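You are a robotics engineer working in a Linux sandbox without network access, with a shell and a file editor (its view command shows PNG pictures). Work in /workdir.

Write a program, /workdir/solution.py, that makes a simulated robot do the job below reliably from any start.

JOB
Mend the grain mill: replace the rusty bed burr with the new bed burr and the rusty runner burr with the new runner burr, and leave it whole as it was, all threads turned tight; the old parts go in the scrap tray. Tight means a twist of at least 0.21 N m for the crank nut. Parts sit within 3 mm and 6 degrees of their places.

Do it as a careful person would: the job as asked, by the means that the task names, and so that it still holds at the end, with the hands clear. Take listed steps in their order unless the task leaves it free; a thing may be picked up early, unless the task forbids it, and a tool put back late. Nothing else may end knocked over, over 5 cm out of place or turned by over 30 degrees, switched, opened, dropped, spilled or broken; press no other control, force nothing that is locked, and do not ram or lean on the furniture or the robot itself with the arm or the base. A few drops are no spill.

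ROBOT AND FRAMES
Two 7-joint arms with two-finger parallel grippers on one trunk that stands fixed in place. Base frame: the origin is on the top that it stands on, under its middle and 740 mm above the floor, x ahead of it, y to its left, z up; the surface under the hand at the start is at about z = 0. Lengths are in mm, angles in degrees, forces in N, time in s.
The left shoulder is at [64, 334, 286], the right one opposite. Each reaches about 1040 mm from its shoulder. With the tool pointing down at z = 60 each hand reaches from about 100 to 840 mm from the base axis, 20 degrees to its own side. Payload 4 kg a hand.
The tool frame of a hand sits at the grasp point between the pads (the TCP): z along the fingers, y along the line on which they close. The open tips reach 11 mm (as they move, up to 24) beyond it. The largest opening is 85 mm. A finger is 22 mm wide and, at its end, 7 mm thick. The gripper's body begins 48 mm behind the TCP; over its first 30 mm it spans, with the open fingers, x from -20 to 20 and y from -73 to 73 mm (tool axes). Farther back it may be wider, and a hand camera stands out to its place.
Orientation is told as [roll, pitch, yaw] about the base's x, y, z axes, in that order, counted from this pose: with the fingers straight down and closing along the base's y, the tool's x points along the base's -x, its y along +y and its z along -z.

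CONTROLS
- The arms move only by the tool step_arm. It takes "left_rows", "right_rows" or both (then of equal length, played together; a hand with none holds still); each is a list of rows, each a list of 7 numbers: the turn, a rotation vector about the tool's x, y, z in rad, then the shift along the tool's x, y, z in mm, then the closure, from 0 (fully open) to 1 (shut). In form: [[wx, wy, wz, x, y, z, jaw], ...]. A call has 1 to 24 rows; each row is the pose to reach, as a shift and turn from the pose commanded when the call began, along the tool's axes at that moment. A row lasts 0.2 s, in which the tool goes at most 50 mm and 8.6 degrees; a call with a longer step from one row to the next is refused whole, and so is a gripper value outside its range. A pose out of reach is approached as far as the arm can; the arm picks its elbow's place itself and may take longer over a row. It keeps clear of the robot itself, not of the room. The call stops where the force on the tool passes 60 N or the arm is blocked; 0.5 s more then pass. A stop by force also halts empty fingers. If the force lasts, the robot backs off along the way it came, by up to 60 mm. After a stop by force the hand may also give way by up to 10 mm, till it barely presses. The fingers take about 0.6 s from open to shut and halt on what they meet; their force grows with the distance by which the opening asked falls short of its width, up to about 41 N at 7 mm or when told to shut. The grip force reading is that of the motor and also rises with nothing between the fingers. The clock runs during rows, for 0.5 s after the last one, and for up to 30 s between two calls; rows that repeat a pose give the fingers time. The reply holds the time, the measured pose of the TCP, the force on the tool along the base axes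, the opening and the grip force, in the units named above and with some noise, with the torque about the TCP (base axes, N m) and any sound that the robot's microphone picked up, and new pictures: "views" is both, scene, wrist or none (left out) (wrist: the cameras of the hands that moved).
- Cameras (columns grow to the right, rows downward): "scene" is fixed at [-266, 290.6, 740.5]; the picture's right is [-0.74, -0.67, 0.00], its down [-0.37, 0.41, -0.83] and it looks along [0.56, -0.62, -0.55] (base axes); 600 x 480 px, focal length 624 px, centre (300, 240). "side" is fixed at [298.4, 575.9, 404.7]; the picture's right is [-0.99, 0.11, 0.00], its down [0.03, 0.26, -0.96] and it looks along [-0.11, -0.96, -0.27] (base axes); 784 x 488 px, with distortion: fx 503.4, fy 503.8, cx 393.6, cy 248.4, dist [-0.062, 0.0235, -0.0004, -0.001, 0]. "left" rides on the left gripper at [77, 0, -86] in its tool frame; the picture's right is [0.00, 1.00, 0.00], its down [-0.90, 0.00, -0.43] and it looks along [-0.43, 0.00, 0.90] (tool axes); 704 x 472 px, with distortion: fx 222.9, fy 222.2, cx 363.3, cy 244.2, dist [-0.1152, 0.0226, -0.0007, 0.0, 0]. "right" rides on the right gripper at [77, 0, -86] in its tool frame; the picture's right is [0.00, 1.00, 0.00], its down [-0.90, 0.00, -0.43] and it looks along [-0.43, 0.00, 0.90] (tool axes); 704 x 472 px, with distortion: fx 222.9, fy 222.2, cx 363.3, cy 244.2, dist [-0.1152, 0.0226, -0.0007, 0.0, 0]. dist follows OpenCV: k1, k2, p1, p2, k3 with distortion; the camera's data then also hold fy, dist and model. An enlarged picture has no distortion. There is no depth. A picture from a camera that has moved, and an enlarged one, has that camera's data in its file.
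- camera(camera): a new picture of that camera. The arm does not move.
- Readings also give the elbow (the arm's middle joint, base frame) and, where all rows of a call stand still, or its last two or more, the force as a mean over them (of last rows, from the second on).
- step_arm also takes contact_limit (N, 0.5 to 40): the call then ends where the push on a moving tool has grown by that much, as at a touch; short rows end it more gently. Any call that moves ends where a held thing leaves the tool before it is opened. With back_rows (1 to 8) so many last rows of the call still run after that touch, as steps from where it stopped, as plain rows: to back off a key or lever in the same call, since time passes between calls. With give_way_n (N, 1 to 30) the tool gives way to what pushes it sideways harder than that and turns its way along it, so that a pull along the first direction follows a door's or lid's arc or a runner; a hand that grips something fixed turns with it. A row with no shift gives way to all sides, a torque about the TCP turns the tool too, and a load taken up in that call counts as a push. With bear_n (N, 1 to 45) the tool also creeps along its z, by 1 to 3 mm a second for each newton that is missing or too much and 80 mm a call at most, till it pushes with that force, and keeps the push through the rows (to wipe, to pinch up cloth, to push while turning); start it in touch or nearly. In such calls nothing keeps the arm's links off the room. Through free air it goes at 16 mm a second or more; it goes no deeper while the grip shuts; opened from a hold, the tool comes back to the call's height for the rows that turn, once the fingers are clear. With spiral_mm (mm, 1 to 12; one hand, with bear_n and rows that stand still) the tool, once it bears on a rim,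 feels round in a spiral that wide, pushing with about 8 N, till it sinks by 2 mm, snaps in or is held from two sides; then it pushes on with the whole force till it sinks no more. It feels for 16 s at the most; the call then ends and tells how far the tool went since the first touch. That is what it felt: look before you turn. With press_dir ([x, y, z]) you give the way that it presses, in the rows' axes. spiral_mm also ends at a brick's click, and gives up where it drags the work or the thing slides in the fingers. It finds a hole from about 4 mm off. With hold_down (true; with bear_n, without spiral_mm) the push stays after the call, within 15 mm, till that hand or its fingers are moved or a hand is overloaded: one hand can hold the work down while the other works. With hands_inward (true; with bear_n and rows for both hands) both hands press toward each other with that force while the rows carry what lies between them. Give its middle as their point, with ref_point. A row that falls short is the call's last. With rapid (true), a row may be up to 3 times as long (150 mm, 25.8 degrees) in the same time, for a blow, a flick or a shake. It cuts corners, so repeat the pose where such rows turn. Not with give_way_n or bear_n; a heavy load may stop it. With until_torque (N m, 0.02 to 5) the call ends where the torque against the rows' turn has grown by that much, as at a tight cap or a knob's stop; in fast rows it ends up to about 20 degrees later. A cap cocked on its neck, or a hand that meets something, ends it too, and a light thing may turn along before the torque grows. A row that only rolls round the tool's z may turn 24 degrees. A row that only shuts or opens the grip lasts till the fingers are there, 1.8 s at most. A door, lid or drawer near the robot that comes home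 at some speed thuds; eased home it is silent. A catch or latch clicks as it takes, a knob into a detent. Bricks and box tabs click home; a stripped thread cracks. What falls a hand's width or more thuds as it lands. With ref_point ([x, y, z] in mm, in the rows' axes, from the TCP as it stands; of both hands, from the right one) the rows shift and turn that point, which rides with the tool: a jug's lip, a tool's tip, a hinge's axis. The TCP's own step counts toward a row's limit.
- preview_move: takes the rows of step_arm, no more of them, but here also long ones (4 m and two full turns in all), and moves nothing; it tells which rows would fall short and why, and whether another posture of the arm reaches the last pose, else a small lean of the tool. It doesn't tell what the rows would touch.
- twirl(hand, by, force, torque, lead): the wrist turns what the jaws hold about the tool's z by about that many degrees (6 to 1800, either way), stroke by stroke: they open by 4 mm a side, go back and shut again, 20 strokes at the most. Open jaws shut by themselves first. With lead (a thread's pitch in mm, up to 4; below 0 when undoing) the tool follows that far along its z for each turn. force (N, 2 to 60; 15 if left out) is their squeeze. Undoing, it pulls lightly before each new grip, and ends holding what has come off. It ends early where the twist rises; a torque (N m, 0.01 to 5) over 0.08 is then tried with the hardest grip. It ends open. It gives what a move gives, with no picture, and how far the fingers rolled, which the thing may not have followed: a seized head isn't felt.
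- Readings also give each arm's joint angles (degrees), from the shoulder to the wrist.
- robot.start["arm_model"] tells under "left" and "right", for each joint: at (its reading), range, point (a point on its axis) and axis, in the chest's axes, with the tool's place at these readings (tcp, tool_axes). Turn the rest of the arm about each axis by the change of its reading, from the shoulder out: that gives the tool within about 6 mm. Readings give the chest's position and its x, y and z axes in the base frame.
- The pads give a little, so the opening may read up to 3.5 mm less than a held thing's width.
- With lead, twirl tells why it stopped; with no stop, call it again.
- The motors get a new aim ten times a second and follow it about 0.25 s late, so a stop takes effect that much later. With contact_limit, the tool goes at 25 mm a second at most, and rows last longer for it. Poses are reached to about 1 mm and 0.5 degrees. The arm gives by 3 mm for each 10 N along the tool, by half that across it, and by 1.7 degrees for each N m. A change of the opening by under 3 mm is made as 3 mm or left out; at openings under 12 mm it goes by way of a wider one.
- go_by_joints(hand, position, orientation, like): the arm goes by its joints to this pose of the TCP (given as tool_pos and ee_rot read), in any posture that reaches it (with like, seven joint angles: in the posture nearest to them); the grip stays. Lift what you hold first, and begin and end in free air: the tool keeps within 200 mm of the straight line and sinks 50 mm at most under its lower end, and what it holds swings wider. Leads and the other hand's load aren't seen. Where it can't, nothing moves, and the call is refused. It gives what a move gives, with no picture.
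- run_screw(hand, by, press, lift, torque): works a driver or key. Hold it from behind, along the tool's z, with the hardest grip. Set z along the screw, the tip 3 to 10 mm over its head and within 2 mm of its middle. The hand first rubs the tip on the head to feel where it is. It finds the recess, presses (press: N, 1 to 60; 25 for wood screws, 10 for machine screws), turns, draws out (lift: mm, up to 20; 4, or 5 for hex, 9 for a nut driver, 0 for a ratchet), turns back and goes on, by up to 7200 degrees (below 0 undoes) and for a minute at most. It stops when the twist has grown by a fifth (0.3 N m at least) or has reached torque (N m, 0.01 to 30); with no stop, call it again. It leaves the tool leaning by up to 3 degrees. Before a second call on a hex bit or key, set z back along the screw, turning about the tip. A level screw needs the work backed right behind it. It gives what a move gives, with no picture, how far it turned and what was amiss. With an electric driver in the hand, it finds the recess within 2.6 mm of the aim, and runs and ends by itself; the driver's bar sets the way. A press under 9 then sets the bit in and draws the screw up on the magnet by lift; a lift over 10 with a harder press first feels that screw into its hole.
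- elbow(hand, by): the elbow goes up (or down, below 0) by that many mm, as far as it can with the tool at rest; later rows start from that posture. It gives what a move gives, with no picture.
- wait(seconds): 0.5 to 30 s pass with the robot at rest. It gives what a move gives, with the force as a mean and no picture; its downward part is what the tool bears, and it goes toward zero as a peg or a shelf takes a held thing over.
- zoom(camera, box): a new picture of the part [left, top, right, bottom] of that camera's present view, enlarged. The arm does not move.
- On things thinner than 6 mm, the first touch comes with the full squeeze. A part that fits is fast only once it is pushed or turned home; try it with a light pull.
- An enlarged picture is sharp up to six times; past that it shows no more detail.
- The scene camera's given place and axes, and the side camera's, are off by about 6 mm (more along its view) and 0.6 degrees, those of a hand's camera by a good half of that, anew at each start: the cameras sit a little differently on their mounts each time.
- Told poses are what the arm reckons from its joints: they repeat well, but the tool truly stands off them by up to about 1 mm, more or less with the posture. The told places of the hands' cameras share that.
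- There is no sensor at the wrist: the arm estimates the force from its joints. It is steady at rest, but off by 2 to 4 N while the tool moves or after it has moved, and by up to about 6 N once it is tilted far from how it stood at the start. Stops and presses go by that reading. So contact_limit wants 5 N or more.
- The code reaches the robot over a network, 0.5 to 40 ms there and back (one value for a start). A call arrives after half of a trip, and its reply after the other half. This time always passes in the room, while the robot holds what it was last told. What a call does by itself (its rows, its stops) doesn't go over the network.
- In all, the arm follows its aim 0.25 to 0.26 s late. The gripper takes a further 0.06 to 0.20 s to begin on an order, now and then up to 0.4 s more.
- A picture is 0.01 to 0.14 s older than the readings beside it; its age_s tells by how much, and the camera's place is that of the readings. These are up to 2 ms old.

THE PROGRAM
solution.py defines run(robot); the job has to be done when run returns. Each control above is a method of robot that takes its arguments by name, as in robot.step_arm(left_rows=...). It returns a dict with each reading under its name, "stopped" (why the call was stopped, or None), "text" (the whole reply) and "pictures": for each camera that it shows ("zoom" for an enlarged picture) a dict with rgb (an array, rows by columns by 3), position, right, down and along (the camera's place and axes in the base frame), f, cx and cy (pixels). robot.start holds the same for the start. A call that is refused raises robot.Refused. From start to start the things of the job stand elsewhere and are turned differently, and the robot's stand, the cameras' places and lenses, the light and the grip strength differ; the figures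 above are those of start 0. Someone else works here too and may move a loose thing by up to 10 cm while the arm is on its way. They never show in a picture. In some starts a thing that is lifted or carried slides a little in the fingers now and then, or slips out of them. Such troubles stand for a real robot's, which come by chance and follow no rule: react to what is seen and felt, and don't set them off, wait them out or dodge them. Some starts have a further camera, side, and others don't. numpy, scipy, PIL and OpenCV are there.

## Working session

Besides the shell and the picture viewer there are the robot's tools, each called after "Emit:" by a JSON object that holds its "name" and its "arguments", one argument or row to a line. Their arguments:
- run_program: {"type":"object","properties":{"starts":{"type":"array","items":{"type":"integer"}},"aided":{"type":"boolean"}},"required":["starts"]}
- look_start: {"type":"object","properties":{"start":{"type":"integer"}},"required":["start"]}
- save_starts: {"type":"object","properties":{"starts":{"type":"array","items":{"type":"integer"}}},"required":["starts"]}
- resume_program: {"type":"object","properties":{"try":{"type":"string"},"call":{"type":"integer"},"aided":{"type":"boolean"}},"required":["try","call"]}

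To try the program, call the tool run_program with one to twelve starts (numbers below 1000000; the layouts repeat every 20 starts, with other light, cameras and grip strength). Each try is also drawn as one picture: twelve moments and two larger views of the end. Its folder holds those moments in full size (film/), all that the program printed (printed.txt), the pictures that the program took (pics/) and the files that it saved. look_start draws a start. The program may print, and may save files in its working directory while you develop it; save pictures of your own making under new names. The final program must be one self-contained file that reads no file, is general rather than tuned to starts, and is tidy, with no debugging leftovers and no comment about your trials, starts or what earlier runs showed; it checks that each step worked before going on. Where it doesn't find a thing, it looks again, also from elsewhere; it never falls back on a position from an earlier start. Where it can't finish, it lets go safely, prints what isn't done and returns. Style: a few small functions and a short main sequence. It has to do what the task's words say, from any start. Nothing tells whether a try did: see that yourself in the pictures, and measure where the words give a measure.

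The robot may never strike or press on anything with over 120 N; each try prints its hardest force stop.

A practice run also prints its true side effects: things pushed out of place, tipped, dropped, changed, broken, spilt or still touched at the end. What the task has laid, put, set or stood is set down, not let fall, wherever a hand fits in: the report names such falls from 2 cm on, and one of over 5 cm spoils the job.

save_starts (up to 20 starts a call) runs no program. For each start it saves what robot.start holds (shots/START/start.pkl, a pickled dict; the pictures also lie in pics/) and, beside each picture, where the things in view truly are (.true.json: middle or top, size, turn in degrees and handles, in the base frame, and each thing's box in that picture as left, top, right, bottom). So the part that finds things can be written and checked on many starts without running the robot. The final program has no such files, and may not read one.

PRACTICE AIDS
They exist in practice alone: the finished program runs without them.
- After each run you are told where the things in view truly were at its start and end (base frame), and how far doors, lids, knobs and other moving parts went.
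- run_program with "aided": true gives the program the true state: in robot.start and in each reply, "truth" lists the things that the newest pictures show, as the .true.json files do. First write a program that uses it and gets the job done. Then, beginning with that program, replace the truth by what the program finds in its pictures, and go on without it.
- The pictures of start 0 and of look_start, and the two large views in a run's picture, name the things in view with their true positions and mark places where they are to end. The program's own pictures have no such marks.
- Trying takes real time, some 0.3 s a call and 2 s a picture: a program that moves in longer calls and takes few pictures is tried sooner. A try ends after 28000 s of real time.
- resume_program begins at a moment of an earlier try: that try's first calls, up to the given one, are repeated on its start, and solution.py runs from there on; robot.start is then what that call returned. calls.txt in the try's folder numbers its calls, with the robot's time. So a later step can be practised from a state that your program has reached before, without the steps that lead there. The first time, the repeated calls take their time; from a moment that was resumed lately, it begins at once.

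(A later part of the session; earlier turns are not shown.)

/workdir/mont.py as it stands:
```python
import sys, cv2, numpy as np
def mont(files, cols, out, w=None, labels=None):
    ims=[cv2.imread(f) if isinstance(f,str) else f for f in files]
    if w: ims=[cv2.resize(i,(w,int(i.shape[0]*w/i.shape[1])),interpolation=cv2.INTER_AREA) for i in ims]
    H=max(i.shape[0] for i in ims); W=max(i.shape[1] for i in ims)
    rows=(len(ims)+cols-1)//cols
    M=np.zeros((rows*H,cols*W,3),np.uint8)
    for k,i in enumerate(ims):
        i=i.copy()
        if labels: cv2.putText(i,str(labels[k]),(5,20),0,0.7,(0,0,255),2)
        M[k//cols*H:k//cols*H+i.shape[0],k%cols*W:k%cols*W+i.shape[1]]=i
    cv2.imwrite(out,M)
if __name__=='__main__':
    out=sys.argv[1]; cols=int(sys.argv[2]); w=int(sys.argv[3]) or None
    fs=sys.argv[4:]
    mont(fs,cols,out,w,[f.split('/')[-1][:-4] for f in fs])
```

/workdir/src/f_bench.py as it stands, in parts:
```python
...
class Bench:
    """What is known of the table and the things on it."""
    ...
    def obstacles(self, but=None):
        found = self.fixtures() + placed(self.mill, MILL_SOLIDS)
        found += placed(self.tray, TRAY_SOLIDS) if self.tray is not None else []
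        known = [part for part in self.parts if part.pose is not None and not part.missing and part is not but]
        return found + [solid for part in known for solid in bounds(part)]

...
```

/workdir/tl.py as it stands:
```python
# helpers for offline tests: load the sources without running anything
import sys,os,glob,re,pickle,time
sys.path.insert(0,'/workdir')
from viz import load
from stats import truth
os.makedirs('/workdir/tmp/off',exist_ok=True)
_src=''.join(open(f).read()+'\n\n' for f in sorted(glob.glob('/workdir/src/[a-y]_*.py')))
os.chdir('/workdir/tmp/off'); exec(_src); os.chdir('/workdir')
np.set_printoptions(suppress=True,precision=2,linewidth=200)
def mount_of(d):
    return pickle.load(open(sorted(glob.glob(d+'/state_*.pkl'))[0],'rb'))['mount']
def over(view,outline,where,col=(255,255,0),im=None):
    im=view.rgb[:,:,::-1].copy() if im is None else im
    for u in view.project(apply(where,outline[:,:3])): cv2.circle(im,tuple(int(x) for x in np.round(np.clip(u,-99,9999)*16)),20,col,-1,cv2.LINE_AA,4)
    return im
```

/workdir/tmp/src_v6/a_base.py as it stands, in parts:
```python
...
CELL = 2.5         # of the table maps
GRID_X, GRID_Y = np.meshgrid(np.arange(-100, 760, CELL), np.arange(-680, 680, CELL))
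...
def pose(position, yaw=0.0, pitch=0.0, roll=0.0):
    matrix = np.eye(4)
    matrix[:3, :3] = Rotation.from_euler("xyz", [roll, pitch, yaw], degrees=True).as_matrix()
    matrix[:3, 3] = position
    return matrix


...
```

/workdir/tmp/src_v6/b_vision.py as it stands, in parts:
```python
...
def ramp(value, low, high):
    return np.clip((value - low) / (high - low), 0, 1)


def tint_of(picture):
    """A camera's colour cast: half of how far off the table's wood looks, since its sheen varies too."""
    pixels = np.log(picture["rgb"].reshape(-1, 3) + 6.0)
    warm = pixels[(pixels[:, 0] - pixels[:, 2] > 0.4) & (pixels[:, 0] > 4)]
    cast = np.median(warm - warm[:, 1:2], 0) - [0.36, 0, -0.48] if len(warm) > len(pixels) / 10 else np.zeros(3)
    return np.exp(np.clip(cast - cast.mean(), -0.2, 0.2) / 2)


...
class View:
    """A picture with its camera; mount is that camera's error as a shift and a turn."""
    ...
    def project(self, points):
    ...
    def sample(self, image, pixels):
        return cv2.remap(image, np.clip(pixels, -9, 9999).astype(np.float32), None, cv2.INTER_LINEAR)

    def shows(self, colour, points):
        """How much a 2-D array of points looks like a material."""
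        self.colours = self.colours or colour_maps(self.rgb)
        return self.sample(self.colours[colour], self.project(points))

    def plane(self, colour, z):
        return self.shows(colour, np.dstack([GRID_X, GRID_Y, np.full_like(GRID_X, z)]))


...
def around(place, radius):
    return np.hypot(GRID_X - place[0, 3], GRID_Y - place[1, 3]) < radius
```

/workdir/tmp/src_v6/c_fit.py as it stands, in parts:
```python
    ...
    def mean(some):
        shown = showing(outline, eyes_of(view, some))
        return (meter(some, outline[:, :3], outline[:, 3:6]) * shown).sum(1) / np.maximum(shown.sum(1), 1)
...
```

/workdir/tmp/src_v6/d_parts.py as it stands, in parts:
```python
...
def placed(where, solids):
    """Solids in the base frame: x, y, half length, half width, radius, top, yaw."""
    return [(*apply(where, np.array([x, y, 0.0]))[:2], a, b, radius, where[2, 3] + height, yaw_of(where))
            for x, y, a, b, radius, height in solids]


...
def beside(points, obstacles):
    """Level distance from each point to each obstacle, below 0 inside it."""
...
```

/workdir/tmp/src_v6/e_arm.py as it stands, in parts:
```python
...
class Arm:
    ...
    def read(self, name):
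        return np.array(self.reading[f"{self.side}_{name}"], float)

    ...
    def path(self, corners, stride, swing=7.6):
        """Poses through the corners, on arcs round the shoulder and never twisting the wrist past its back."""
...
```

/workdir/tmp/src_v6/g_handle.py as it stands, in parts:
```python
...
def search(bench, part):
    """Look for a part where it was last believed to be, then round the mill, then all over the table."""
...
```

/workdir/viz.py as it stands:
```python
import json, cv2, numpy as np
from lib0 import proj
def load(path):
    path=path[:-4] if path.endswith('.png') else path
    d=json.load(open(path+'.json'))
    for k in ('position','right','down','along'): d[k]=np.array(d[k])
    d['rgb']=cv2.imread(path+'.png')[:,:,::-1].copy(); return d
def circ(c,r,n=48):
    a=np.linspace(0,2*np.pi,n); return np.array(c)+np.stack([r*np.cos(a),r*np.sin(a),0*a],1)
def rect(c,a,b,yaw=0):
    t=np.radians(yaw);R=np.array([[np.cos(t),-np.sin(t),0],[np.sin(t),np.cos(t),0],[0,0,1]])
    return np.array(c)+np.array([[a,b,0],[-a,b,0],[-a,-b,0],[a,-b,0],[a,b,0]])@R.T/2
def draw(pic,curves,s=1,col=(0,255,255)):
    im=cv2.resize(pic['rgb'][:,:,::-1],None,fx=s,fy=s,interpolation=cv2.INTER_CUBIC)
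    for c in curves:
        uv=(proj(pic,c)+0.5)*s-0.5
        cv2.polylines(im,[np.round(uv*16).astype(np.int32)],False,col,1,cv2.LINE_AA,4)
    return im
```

View /workdir/tmp/a.png

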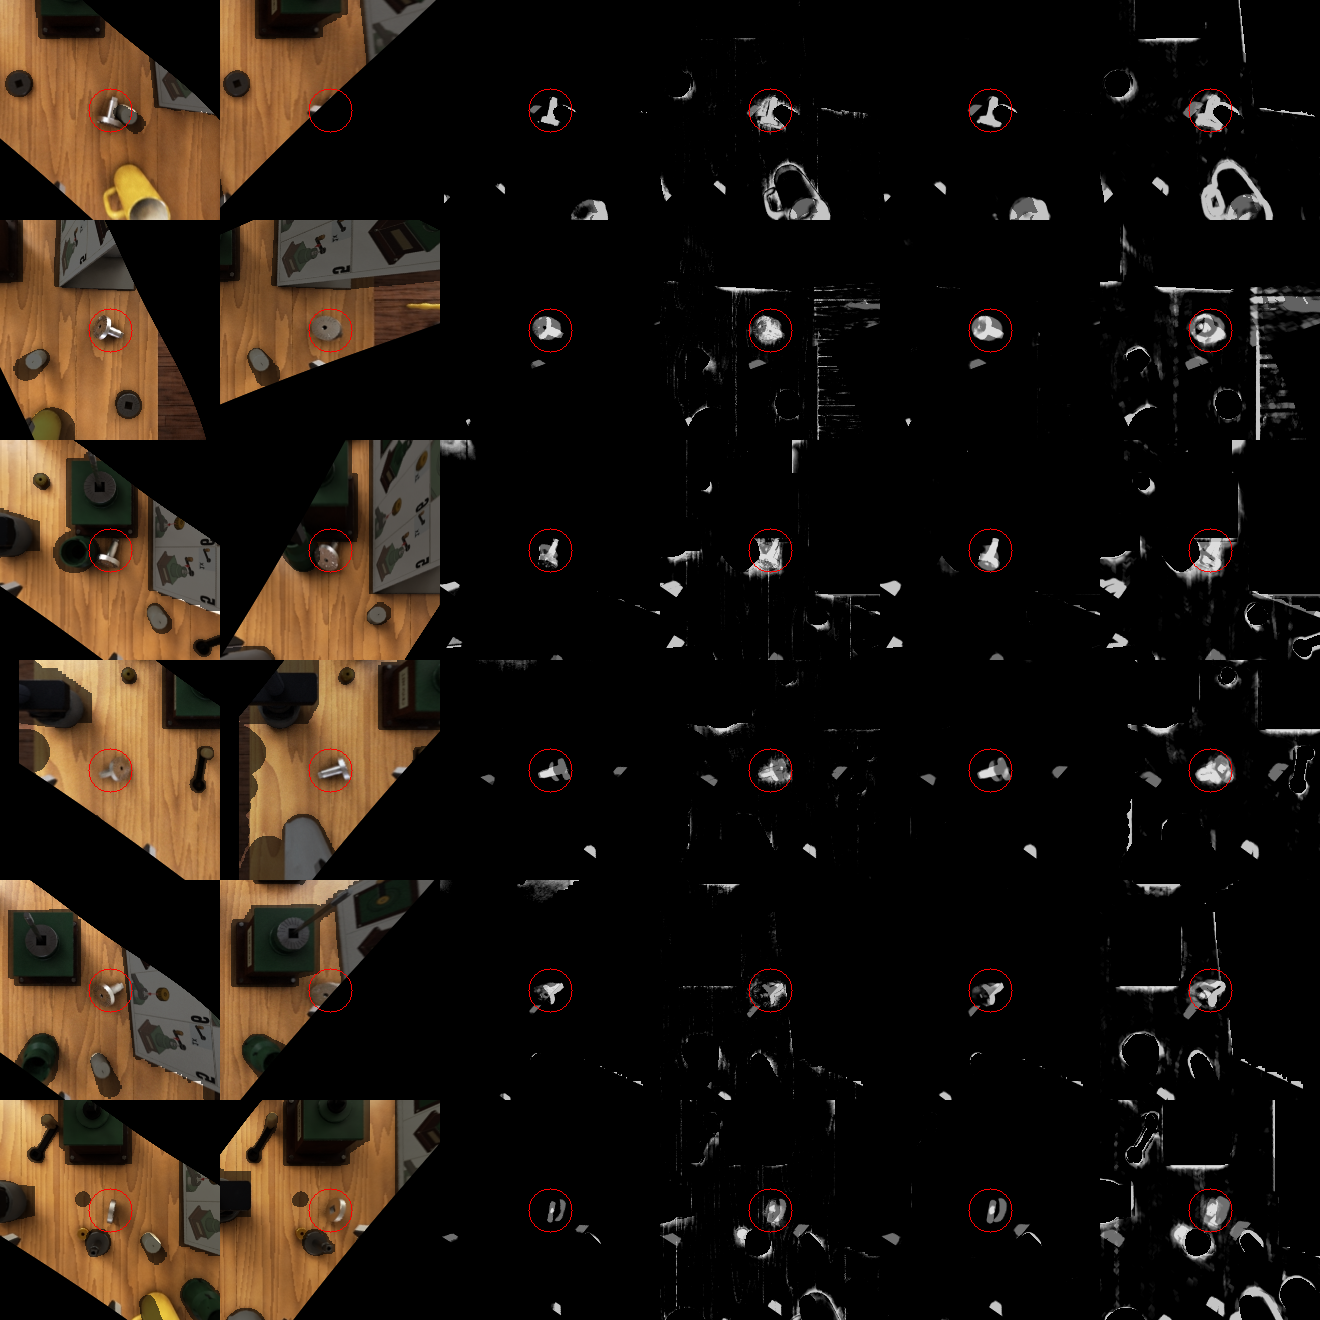

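```bash
cd /workdir && cat t_survey.py | head -40; python3 - <<'EOF'
exec(open('tl.py').read())
for d in sorted(glob.glob('runs/01[456]_*')):
    st=pickle.load(open(min(glob.glob(d+'/state_*.pkl'),key=os.path.getmtime),'rb')); K=int(d.split('start')[1])%20
    T={}
    for f in glob.glob(f'shots/{K}/**/*.true.json',recursive=True):
        import json
        j=json.load(open(f)); j=j if isinstance(j,list) else j.get('things',j)
        for t in j:
            if t and 'centre' in t: T[t['name']]=t
    out=[]
    for n,t in T.items():
        if n.split()[0] in('mill','new','rusty','crank','scrap') or 'leaflet' in n or 'mill' in n or t['centre'][2]<0: continue
        c=np.array(t['centre'],float); o=[x for x in st['others'] if x[2]==0]; dd=beside(c[None],o).min() if o else 999
        out.append('%s %s h%d %s'%(n,c[:2].astype(int),t['size'][2],'ok' if dd<-5 else 'MISSED bare=%s'%st['bare'][int((c[1]+680)/CELL),int((c[0]+100)/CELL)] if abs(c[1])<680 and c[0]<760 else 'off'))
    print(d[5:],K,st['mill'][:2,3].astype(int),'; '.join(out))
EOF
```

```text
import sys,os,pickle,glob,time
sys.path.insert(0,'/workdir')
from stats import truth
from viz import load
from mont import mont
exec(open('solution.py').read())
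LOG=print; ims=[]
hover=lambda *a:None
sight=lambda arm,p,g,s:(0,g)
class A:
    def look(s): return V[-1]
SAVE=lambda n,a: ims.append(np.dstack([a.astype(np.uint8)*255]*3))
for s in [int(a) for a in sys.argv[1:]]:
    T=truth(s); t=time.time()
    V=[View(load(f)) for f in sorted(glob.glob(f'runs/007_start{s}/pics/*_left.png')+glob.glob(f'runs/007_start{s}/pics/*_right.png'))]
    b=Bench(A(),None); sc,b.mill=match(V[:4],MILL_MARKS,range(-45,45,9),agree=2); print('==',s,'mill %.2f'%sc,P(b.mill),T['mill hopper']['centre'],T['new bed burr']['centre'])
    b.mill[:2,3]=T['mill hopper']['centre'][:2]
    note_mill(b,V[-5:]); note_table(b,V); print('%.0fs'%(time.time()-t))
mont(ims,4,'tmp/m.png',344)
014_start202 2 [ 239 -180] votive candle [370 100] h40 ok
014_start203 3 [339  69] 
014_start204 4 [ 191 -129] votive candle [320 150] h40 ok
014_start205 5 [ 190 -178] votive candle [320 100] h40 ok
014_start206 6 [140 -78] 
014_start208 8 [140 -28] 
014_start209 9 [241 -79] 
014_start212 12 [ 288 -130] votive candle [420 150] h40 ok
014_start214 14 [240 -31] 
014_start217 17 [ 240 -129] votive candle [370 150] h40 ok
014_start218 18 [ 291 -130] votive candle [420 150] h40 ok
014_start220 0 [ 191 -180] 
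015_start221 1 [ 290 -130] votive candle [420 150] h40 ok
015_start224 4 [ 188 -129] votive candle [320 150] h40 ok
015_start225 5 [ 189 -180] votive candle [320 100] h40 MISSED bare=False
015_start226 6 [140 -80] 
015_start227 7 [ 239 -130] votive candle [370 150] h40 ok
015_start228 8 [138 -31] 
015_start230 10 [ 239 -180] 
015_start231 11 [341  71] 
015_start233 13 [189 -78] 
015_start235 15 [ 239 -128] votive candle [370 150] h40 ok
015_start236 16 [340  70] votive candle [470 350] h40 ok; stoneware mug [470 530] h92 ok
015_start239 19 [339 -30] votive candle [470 250] h40 ok
016_start120 0 [ 188 -180] 
016_start121 1 [ 289 -130] votive candle [420 150] h40 ok
016_start122 2 [ 239 -180] votive candle [370 100] h40 ok
016_start126 6 [141 -80] 
016_start127 7 [ 237 -130] votive candle [370 150] h40 ok
016_start128 8 [139 -28] 
016_start130 10 [ 241 -179] 
016_start131 11 [339  68] 
016_start133 13 [189 -79] 
016_start134 14 [240 -28] 
016_start136 16 [339  69] votive candle [470 350] h40 ok; stoneware mug [470 530] h92 ok
016_start138 18 [ 290 -129] votive candle [420 150] h40 ok
```

```bash
cd /workdir && python3 - <<'EOF'
exec(open('tl.py').read())
for d in sorted(glob.glob('runs/01[456]_*')):
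    st=pickle.load(open(min(glob.glob(d+'/state_*.pkl'),key=os.path.getmtime),'rb')); K=int(d.split('start')[1])%20
    m=st['mill'][:2,3]; o=[x for x in st['others'] if x[2]==0]; out=[]
    for n,rel,r in (('votive',(130,280),18),('mug',(130,460),40)):
        c=m+rel; dd=beside(c[None],o)[0] if o else np.array([999]); k=dd.argmin()
        out.append('%s %s bare %.2f'%(n,'r%.0f h%.0f'%(o[k][4],o[k][5]) if dd[k]<-5 else 'MISSED',st['bare'][around(pose([*c,0]),r)].mean()))
    print(d[5:],K,m.astype(int),'; '.join(out),len(o))
EOF
python3 - <<'EOF'
import cv2,numpy as np,glob
fs=['014_start202','014_start205','015_start225','015_start230','016_start130','016_start121','015_start236','014_start208']
cv2.imwrite('/workdir/tmp/a.png',np.hstack([np.pad(cv2.resize(cv2.imread(f'/workdir/runs/{f}/bare.png'),None,fx=.55,fy=.55,interpolation=cv2.INTER_AREA),((2,2),(2,2),(0,0)),constant_values=128) for f in fs]))
EOF
```

```text
014_start202 2 [ 239 -180] votive r17 h85 bare 0.25; mug r55 h110 bare 0.38 3
014_start203 3 [339  69] votive r19 h85 bare 0.30; mug r68 h110 bare 0.45 7
014_start204 4 [ 191 -129] votive r20 h85 bare 0.03; mug r61 h110 bare 0.28 2
014_start205 5 [ 190 -178] votive r17 h85 bare 0.24; mug r53 h110 bare 0.38 2
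014_start206 6 [140 -78] votive r21 h85 bare 0.01; mug r66 h110 bare 0.29 3
014_start208 8 [140 -28] votive r14 h85 bare 0.44; mug r51 h110 bare 0.44 3
014_start209 9 [241 -79] votive r20 h60 bare 0.15; mug r68 h110 bare 0.29 3
014_start212 12 [ 288 -130] votive r19 h60 bare 0.21; mug r62 h110 bare 0.39 6
014_start214 14 [240 -31] votive r19 h85 bare 0.12; mug r69 h110 bare 0.25 5
014_start217 17 [ 240 -129] votive r19 h60 bare 0.07; mug r50 h110 bare 0.34 2
014_start218 18 [ 291 -130] votive r21 h85 bare 0.05; mug r62 h110 bare 0.33 5
014_start220 0 [ 191 -180] votive r14 h60 bare 0.31; mug MISSED bare 0.57 3
015_start221 1 [ 290 -130] votive r20 h85 bare 0.12; mug r61 h110 bare 0.37 4
015_start224 4 [ 188 -129] votive r18 h60 bare 0.11; mug r59 h110 bare 0.33 3
015_start225 5 [ 189 -180] votive MISSED bare 0.46; mug MISSED bare 0.71 0
015_start226 6 [140 -80] votive r19 h85 bare 0.09; mug r64 h110 bare 0.30 3
015_start227 7 [ 239 -130] votive r20 h85 bare 0.16; mug r61 h110 bare 0.36 2
015_start228 8 [138 -31] votive r17 h85 bare 0.25; mug r58 h110 bare 0.40 3
015_start230 10 [ 239 -180] votive r17 h85 bare 0.33; mug r29 h110 bare 0.43 3
015_start231 11 [341  71] votive r20 h85 bare 0.05; mug r65 h110 bare 0.29 7
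015_start233 13 [189 -78] votive r17 h85 bare 0.14; mug r63 h110 bare 0.34 3
015_start235 15 [ 239 -128] votive r18 h60 bare 0.12; mug r48 h110 bare 0.32 3
015_start236 16 [340  70] votive r19 h60 bare 0.20; mug r72 h110 bare 0.37 6
015_start239 19 [339 -30] votive r12 h85 bare 0.41; mug r68 h110 bare 0.38 8
016_start120 0 [ 188 -180] votive r12 h85 bare 0.40; mug r55 h110 bare 0.44 3
016_start121 1 [ 289 -130] votive r18 h85 bare 0.17; mug r59 h110 bare 0.43 3
016_start122 2 [ 239 -180] votive r18 h60 bare 0.14; mug r36 h110 bare 0.41 2
016_start126 6 [141 -80] votive MISSED bare 0.35; mug MISSED bare 0.54 5
016_start127 7 [ 237 -130] votive r20 h85 bare 0.12; mug r62 h110 bare 0.29 2
016_start128 8 [139 -28] votive r19 h85 bare 0.13; mug r54 h110 bare 0.29 4
016_start130 10 [ 241 -179] votive r14 h85 bare 0.37; mug r18 h85 bare 0.56 4
016_start131 11 [339  68] votive r21 h85 bare 0.13; mug r29 h110 bare 0.46 6
016_start133 13 [189 -79] votive r19 h85 bare 0.09; mug r65 h110 bare 0.30 2
016_start134 14 [240 -28] votive r21 h85 bare 0.06; mug r67 h110 bare 0.26 4
016_start136 16 [339  69] votive r15 h60 bare 0.32; mug r58 h110 bare 0.40 5
016_start138 18 [ 290 -129] votive r21 h60 bare 0.09; mug r55 h110 bare 0.33 6
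```

View /workdir/tmp/a.png

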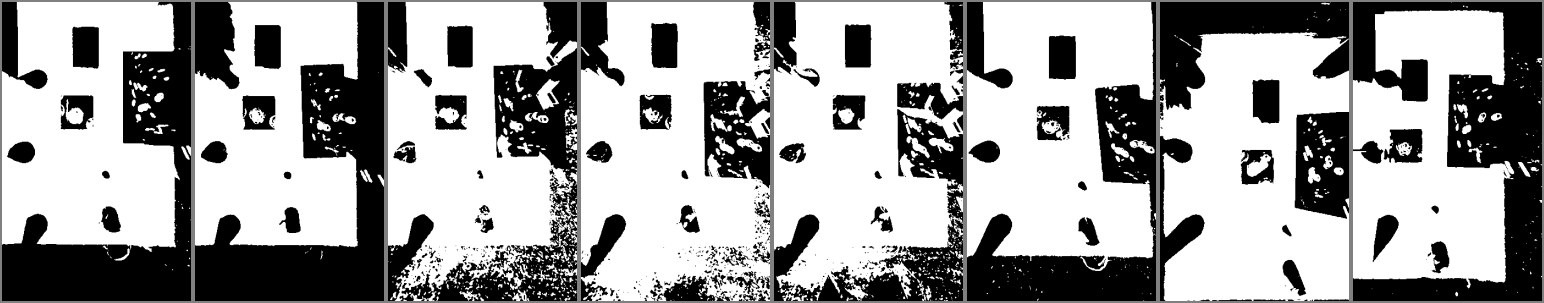

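```bash
cd /workdir && cat t_tray.py viz.py | head -60; ls runs/015_start225/pics | head -40 | tr '\n' ' '
```

```text
from tl import *
from mont import mont
ims=[]
for d in sorted(glob.glob('runs/012_start*')):
    s=int(d.split('start')[1]); T=truth(s%20); M=np.array(T['mill hopper']['centre'])*[1,1,0]; tray=pose(M+[40,-290,0],90); mt=mount_of(d)
    for f in sorted(glob.glob(d+'/pics/*_left.png')):
        p=load(f)
        if abs(p['position'][1]-tray[1,3])<160 and p['position'][2]<290 and abs(p['position'][0]-tray[0,3])<120:
            v=View(p,mt); t=time.time(); out=[]
            for off,yw in (([0,0,0],0),([70,-60,0],10),([-30,80,0],-8)):
                sc,w=fit(v,box(199,119,22,20),pose(tray[:3,3]+off,90+yw),105,15); out.append('%.2f %s %.0f'%(sc,(w-tray)[:2,3].round(),yaw_of(w)))
            print(s,f[-12:],out,'%.1fs'%(time.time()-t)); ims.append(over(v,box(199,119,22,20),w))
mont(ims[:12],4,'tmp/m.png',450)
import json, cv2, numpy as np
from lib0 import proj
def load(path):
    path=path[:-4] if path.endswith('.png') else path
    d=json.load(open(path+'.json'))
    for k in ('position','right','down','along'): d[k]=np.array(d[k])
    d['rgb']=cv2.imread(path+'.png')[:,:,::-1].copy(); return d
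def circ(c,r,n=48):
    a=np.linspace(0,2*np.pi,n); return np.array(c)+np.stack([r*np.cos(a),r*np.sin(a),0*a],1)
def rect(c,a,b,yaw=0):
    t=np.radians(yaw);R=np.array([[np.cos(t),-np.sin(t),0],[np.sin(t),np.cos(t),0],[0,0,1]])
    return np.array(c)+np.array([[a,b,0],[-a,b,0],[-a,-b,0],[a,-b,0],[a,b,0]])@R.T/2
def draw(pic,curves,s=1,col=(0,255,255)):
    im=cv2.resize(pic['rgb'][:,:,::-1],None,fx=s,fy=s,interpolation=cv2.INTER_CUBIC)
    for c in curves:
        uv=(proj(pic,c)+0.5)*s-0.5
        cv2.polylines(im,[np.round(uv*16).astype(np.int32)],False,col,1,cv2.LINE_AA,4)
    return im
000_left.json 000_left.png 000_right.json 000_right.png 000_scene.json 000_scene.png 000_side.json 000_side.png 005_left.json 005_left.png 008_left.json 008_left.png 009_zoom.json 009_zoom.png 011_left.json 011_left.png 012_zoom.json 012_zoom.png 015_left.json 015_left.png 016_zoom.json 016_zoom.png 018_left.json 018_left.png 019_zoom.json 019_zoom.png 022_left.json 022_left.png 023_zoom.json 023_zoom.png 027_left.json 027_left.png 028_zoom.json 028_zoom.png 029_zoom.json 029_zoom.png 106_left.json 106_left.png 109_zoom.json 109_zoom.png 
```

```bash
cd /workdir && cat > t_wood.py <<'EOF'
import sys
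exec(open('tl.py').read())
def survey_views(d):
    st=pickle.load(open(min(glob.glob(d+'/state_*.pkl'),key=os.path.getmtime),'rb'))
    last=int(re.search(r'===== \w+ [a-z ]+ after call (\d+)',open(d+'/log.txt').read()).group(1))
    fs=[d+'/pics/000_right.png']+[f for f in sorted(glob.glob(d+'/pics/*_left.png')) if int(f[-12:-9])<=last]
    tint={s:tint_of(load(d+f'/pics/000_{s}.png')) for s in ('left','right')}; V=[]
    for k,f in enumerate(fs):
        p=load(f); V.append(View({**p,'rgb':(p['rgb']/tint['left' if k else 'right']).astype(np.float32)},st['mount'] if k else np.zeros(6)))
    return st,V
if __name__=='__main__':
  rows=[]
  for n in sys.argv[1:]:
    st,V=survey_views('runs/'+n); m=st['mill'][:2,3]
    X,Y=np.meshgrid(np.arange(-70,71,1.)+m[0]+130,np.arange(220,540,1.)+m[1]); cells=np.dstack([X,Y,0*X])
    rows.append(np.hstack([np.hstack([v.sample(v.rgb,v.project(cells))[:,:,::-1],np.dstack([255*v.shows('wood',cells)]*3)]) for v in V[:9]]+[np.zeros((320,282,3))]*(9-len(V))))
  cv2.imwrite('tmp/a.png',cv2.resize(np.vstack(rows).clip(0,255).astype(np.uint8),None,fx=.7,fy=.7,interpolation=cv2.INTER_AREA))
EOF
python3 t_wood.py 015_start225 016_start126 014_start220 016_start130 015_start239
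```

```text
(no output)
```

View /workdir/tmp/a.png

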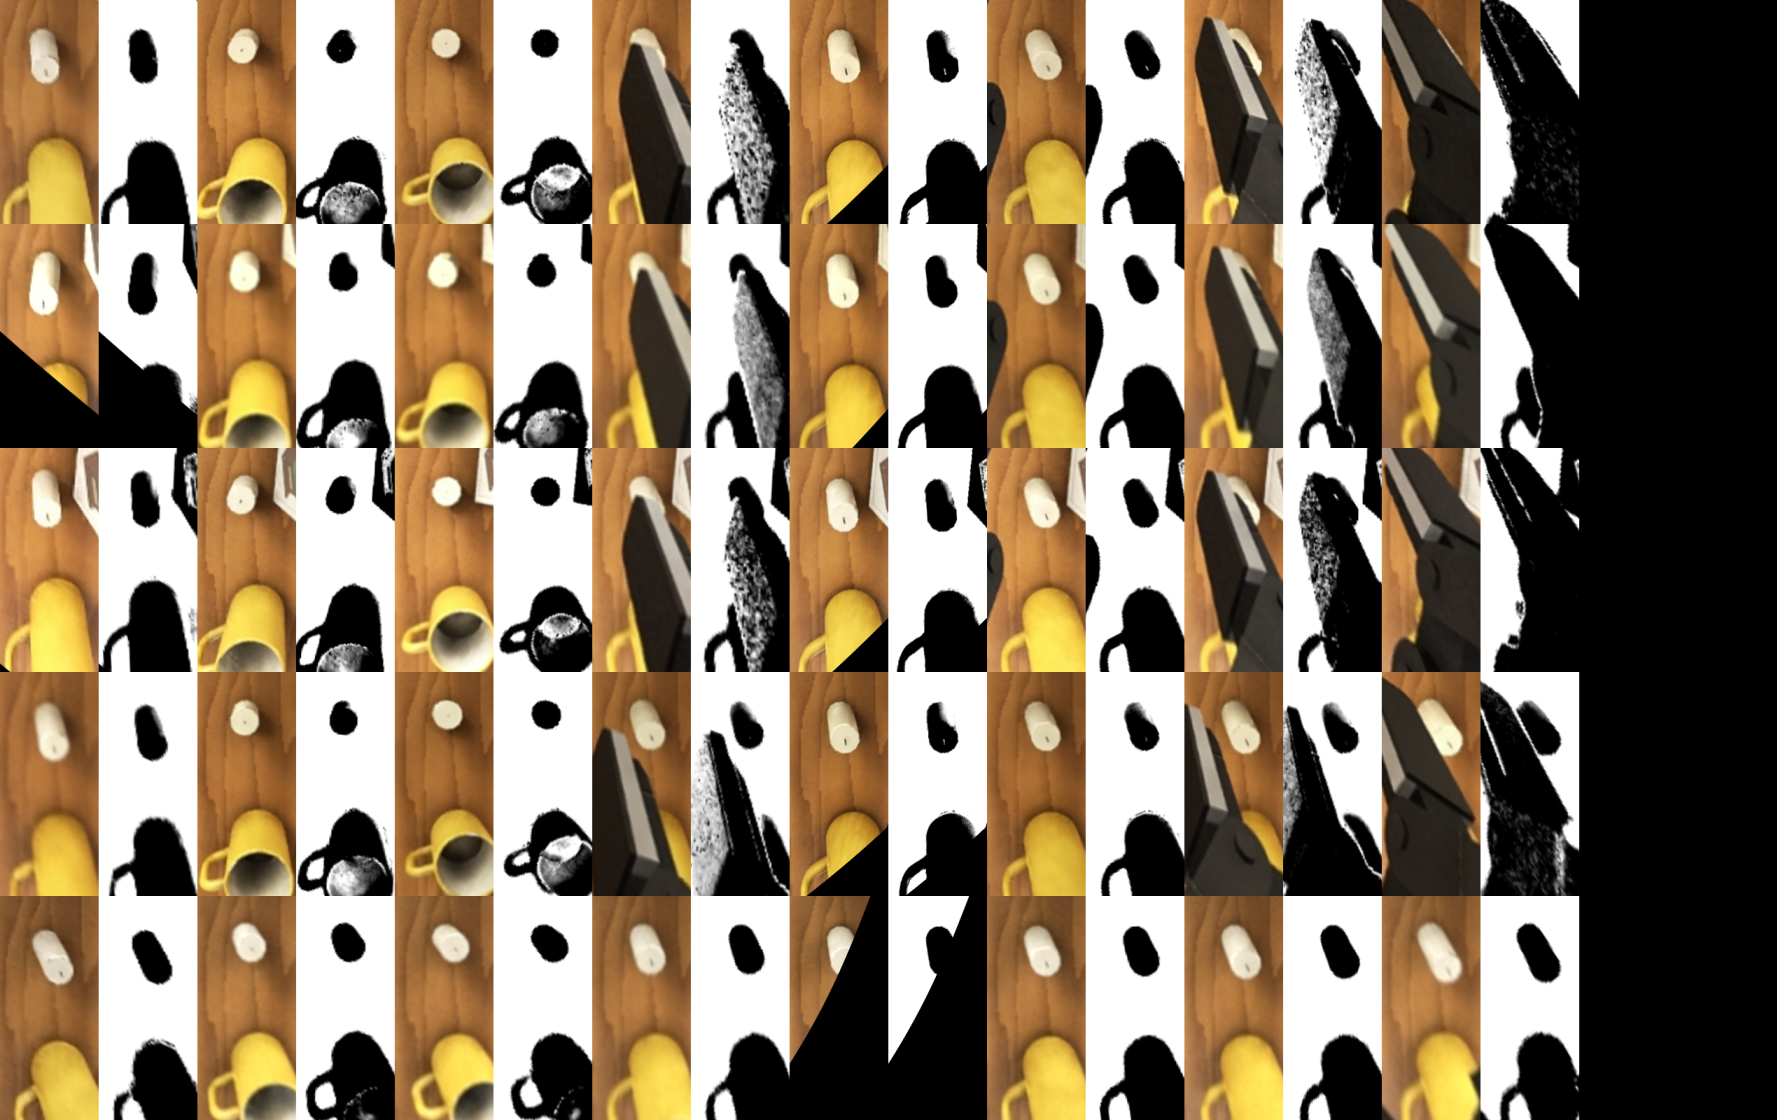

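```bash
cd /workdir && cat > t_wood2.py <<'EOF'
import sys
__name__='x'; exec(open('t_wood.py').read())
def variants(V):
    W=[[cv2.blur(v.plane('wood',z),(3,3)) for v in V] for z in (0,25,50,75)]
    K=[[cv2.blur(v.plane('wood',z)*(1-v.plane('black',z)),(3,3)) for v in V] for z in (0,25,50,75)]
    D=[[cv2.blur(v.plane('wood',z)*ramp(v.sample(v.rgb.max(2),v.project(np.dstack([GRID_X,GRID_Y,0*GRID_X+z]))),60,80),(3,3)) for v in V] for z in (0,25,50,75)]
    yield 'max',[np.max(w,0)<.6 for w in W]
    yield 'top2',[np.sort(w,0)[-2]<.6 for w in W]
    yield 'dark',[np.max(w,0)<.6 for w in D]
    yield 'both',[np.sort(w,0)[-2]<.6 for w in D]
ims={}
for d in sorted(glob.glob('runs/01[456]_*'))[int(sys.argv[1])::2]:
    st,V=survey_views(d); m=st['mill'][:2,3]; b=Bench(None,None); b.mill,b.tray=st['mill'],st['tray']
    for p,(q,y) in zip(b.parts,st['parts']): p.pose=q
    b.others=[o for o in st['others'] if o[2]>0]; cells=np.dstack([GRID_X,GRID_Y]); known=b.obstacles()+placed(b.tray,[(0,0,100,60,0,0)]); far=beside(cells,known).min(2)>12
    table=(GRID_X<m[0]+420)&(abs(GRID_Y-m[1])<570)&(GRID_X>40); free=far&table&~around(pose([*(m+(130,280)),0]),45)&~around(pose([*(m+(130,460)),0]),100)
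    out=[]
    for name,solid in variants(V):
        unknown=solid[0]&solid[1]&far; o=[]
        count,labels=cv2.connectedComponents(cv2.morphologyEx(unknown.astype(np.uint8),cv2.MORPH_OPEN,np.ones((7,7))))
        for blob in (labels==k for k in range(1,count)):
            middle,radius=cv2.minEnclosingCircle(cells[blob].astype(np.float32))
            if radius<90 and solid[0][around(pose([*middle,0]),radius+25)&~blob].mean()<.35: o.append((*middle,0,0,radius,25*sum(l[blob].mean()>.3 for l in solid)+10,0))
        r=[]; used=set()
        for rel in ((130,280),(130,460)):
            dd=beside((m+rel)[None],o)[0] if o else np.array([999]); k=dd.argmin(); r.append('%2.0f'%o[k][4] if dd[k]<-5 else '--'); used|={k} if dd[k]<-5 else set()
        false=[x for k,x in enumerate(o) if k not in used and x[0]<m[0]+447 and abs(x[1]-m[1])<600]
        out.append('%s %s f%d %.3f'%(name,' '.join(r),len(false),(~solid[0])[free&around(b.mill,350)].mean()))
        if d[-3:] in ('225','230','208','239','203','126'): ims.setdefault(name,[]).append(cv2.resize((~solid[0]).astype(np.uint8)*255,None,fx=.5,fy=.5,interpolation=cv2.INTER_AREA))
    print(d[-3:],' | '.join(out),flush=True)
cv2.imwrite('tmp/w%s.png'%sys.argv[1],np.vstack([np.hstack([np.pad(i,2,constant_values=128) for i in v]) for v in ims.values()]))
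EOF
(python3 t_wood2.py 0 > tmp/w0.txt & python3 t_wood2.py 1 > tmp/w1.txt; wait); cat tmp/w0.txt tmp/w1.txt; python3 -c "
import cv2,numpy as np
cv2.imwrite('tmp/a.png',np.hstack([cv2.imread('tmp/w0.png'),cv2.imread('tmp/w1.png')]))"
```

```text
202 max 17 56 f1 1.000 | top2 20 67 f0 0.979 | dark 17 56 f0 1.000 | both 20 67 f0 0.979
204 max 20 61 f0 1.000 | top2 23 72 f1 0.988 | dark 20 61 f0 0.999 | both 23 72 f1 0.986
206 max 21 64 f1 0.992 | top2 21 74 f1 0.983 | dark 21 64 f1 0.989 | both 21 74 f1 0.980
209 max 20 67 f0 0.981 | top2 22 -- f0 0.938 | dark 20 67 f0 0.979 | both 22 -- f0 0.929
214 max 20 69 f0 0.996 | top2 22 72 f1 0.995 | dark 20 69 f0 0.996 | both 22 72 f1 0.995
218 max 21 61 f0 1.000 | top2 21 71 f0 0.999 | dark 21 62 f0 1.000 | both 21 71 f0 0.999
221 max 20 61 f0 1.000 | top2 21 71 f0 1.000 | dark 21 61 f0 1.000 | both 24 72 f0 1.000
225 max -- -- f1 1.000 | top2 17 -- f1 0.991 | dark 15 53 f0 1.000 | both 17 57 f0 0.991
227 max 20 61 f0 1.000 | top2 20 65 f0 0.993 | dark 20 61 f0 1.000 | both 20 65 f0 0.993
230 max 17 29 f0 1.000 | top2 17 61 f0 0.998 | dark 17 58 f0 1.000 | both 18 61 f0 0.997
233 max 18 64 f1 0.997 | top2 21 70 f0 0.997 | dark 18 64 f1 0.995 | both 22 70 f0 0.994
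236 max 19 72 f4 0.997 | top2 21 79 f0 0.993 | dark 19 72 f1 0.997 | both 21 -- f0 0.993
120 max 15 55 f0 0.995 | top2 19 59 f0 0.974 | dark 15 55 f0 0.995 | both 21 59 f0 0.973
122 max 18 36 f0 0.999 | top2 20 67 f0 0.989 | dark 18 55 f0 0.999 | both 20 67 f0 0.989
127 max 20 62 f0 0.998 | top2 21 68 f0 0.997 | dark 20 62 f0 0.998 | both 21 68 f0 0.997
130 max 14 18 f0 1.000 | top2 17 57 f0 0.997 | dark 14 52 f0 1.000 | both 18 57 f0 0.997
133 max 20 65 f0 1.000 | top2 21 75 f0 0.996 | dark 20 65 f0 0.999 | both 21 75 f0 0.995
136 max 16 58 f4 1.000 | top2 22 -- f2 0.994 | dark 16 58 f4 1.000 | both 22 -- f2 0.994
203 max 19 68 f5 0.999 | top2 22 80 f1 0.990 | dark 19 68 f5 0.999 | both 22 -- f0 0.989
205 max 16 53 f0 0.989 | top2 20 69 f0 0.974 | dark 17 53 f0 0.989 | both 20 69 f0 0.974
208 max 15 50 f1 1.000 | top2 21 67 f0 0.998 | dark 15 50 f1 0.998 | both 21 68 f0 0.995
212 max 19 62 f0 1.000 | top2 20 67 f0 0.993 | dark 19 62 f0 1.000 | both 20 67 f0 0.993
217 max 19 61 f0 1.000 | top2 20 66 f0 0.995 | dark 19 61 f0 1.000 | both 20 66 f0 0.995
220 max 14 -- f1 1.000 | top2 18 69 f1 0.987 | dark 16 57 f0 1.000 | both 18 69 f1 0.987
224 max 18 59 f1 0.993 | top2 19 63 f0 0.984 | dark 18 59 f0 0.993 | both 19 63 f0 0.984
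226 max 19 64 f1 0.991 | top2 21 67 f0 0.987 | dark 19 64 f1 0.987 | both 23 67 f0 0.982
228 max 18 58 f1 1.000 | top2 21 76 f0 0.983 | dark 18 58 f1 0.997 | both 21 76 f0 0.981
231 max 20 65 f6 1.000 | top2 24 84 f4 0.995 | dark 20 65 f5 1.000 | both 24 -- f3 0.994
235 max 18 61 f0 0.996 | top2 20 73 f0 0.977 | dark 18 61 f0 0.993 | both 20 73 f0 0.976
239 max 19 68 f5 0.997 | top2 22 72 f0 0.995 | dark 19 68 f5 0.997 | both 22 72 f0 0.995
121 max 18 59 f0 1.000 | top2 22 74 f0 0.998 | dark 20 59 f0 1.000 | both 22 74 f0 0.998
126 max -- -- f3 0.993 | top2 19 65 f0 0.990 | dark 17 54 f2 0.992 | both 19 67 f0 0.988
128 max 20 54 f1 1.000 | top2 21 62 f0 0.994 | dark 20 54 f1 0.997 | both 21 62 f0 0.991
131 max 21 29 f4 1.000 | top2 23 77 f2 0.997 | dark 21 68 f4 1.000 | both 23 77 f4 0.996
134 max 21 67 f0 0.998 | top2 22 69 f0 0.998 | dark 21 67 f0 0.998 | both 22 69 f0 0.998
138 max 21 63 f0 1.000 | top2 21 69 f0 0.997 | dark 21 64 f0 1.000 | both 22 69 f0 0.997
```

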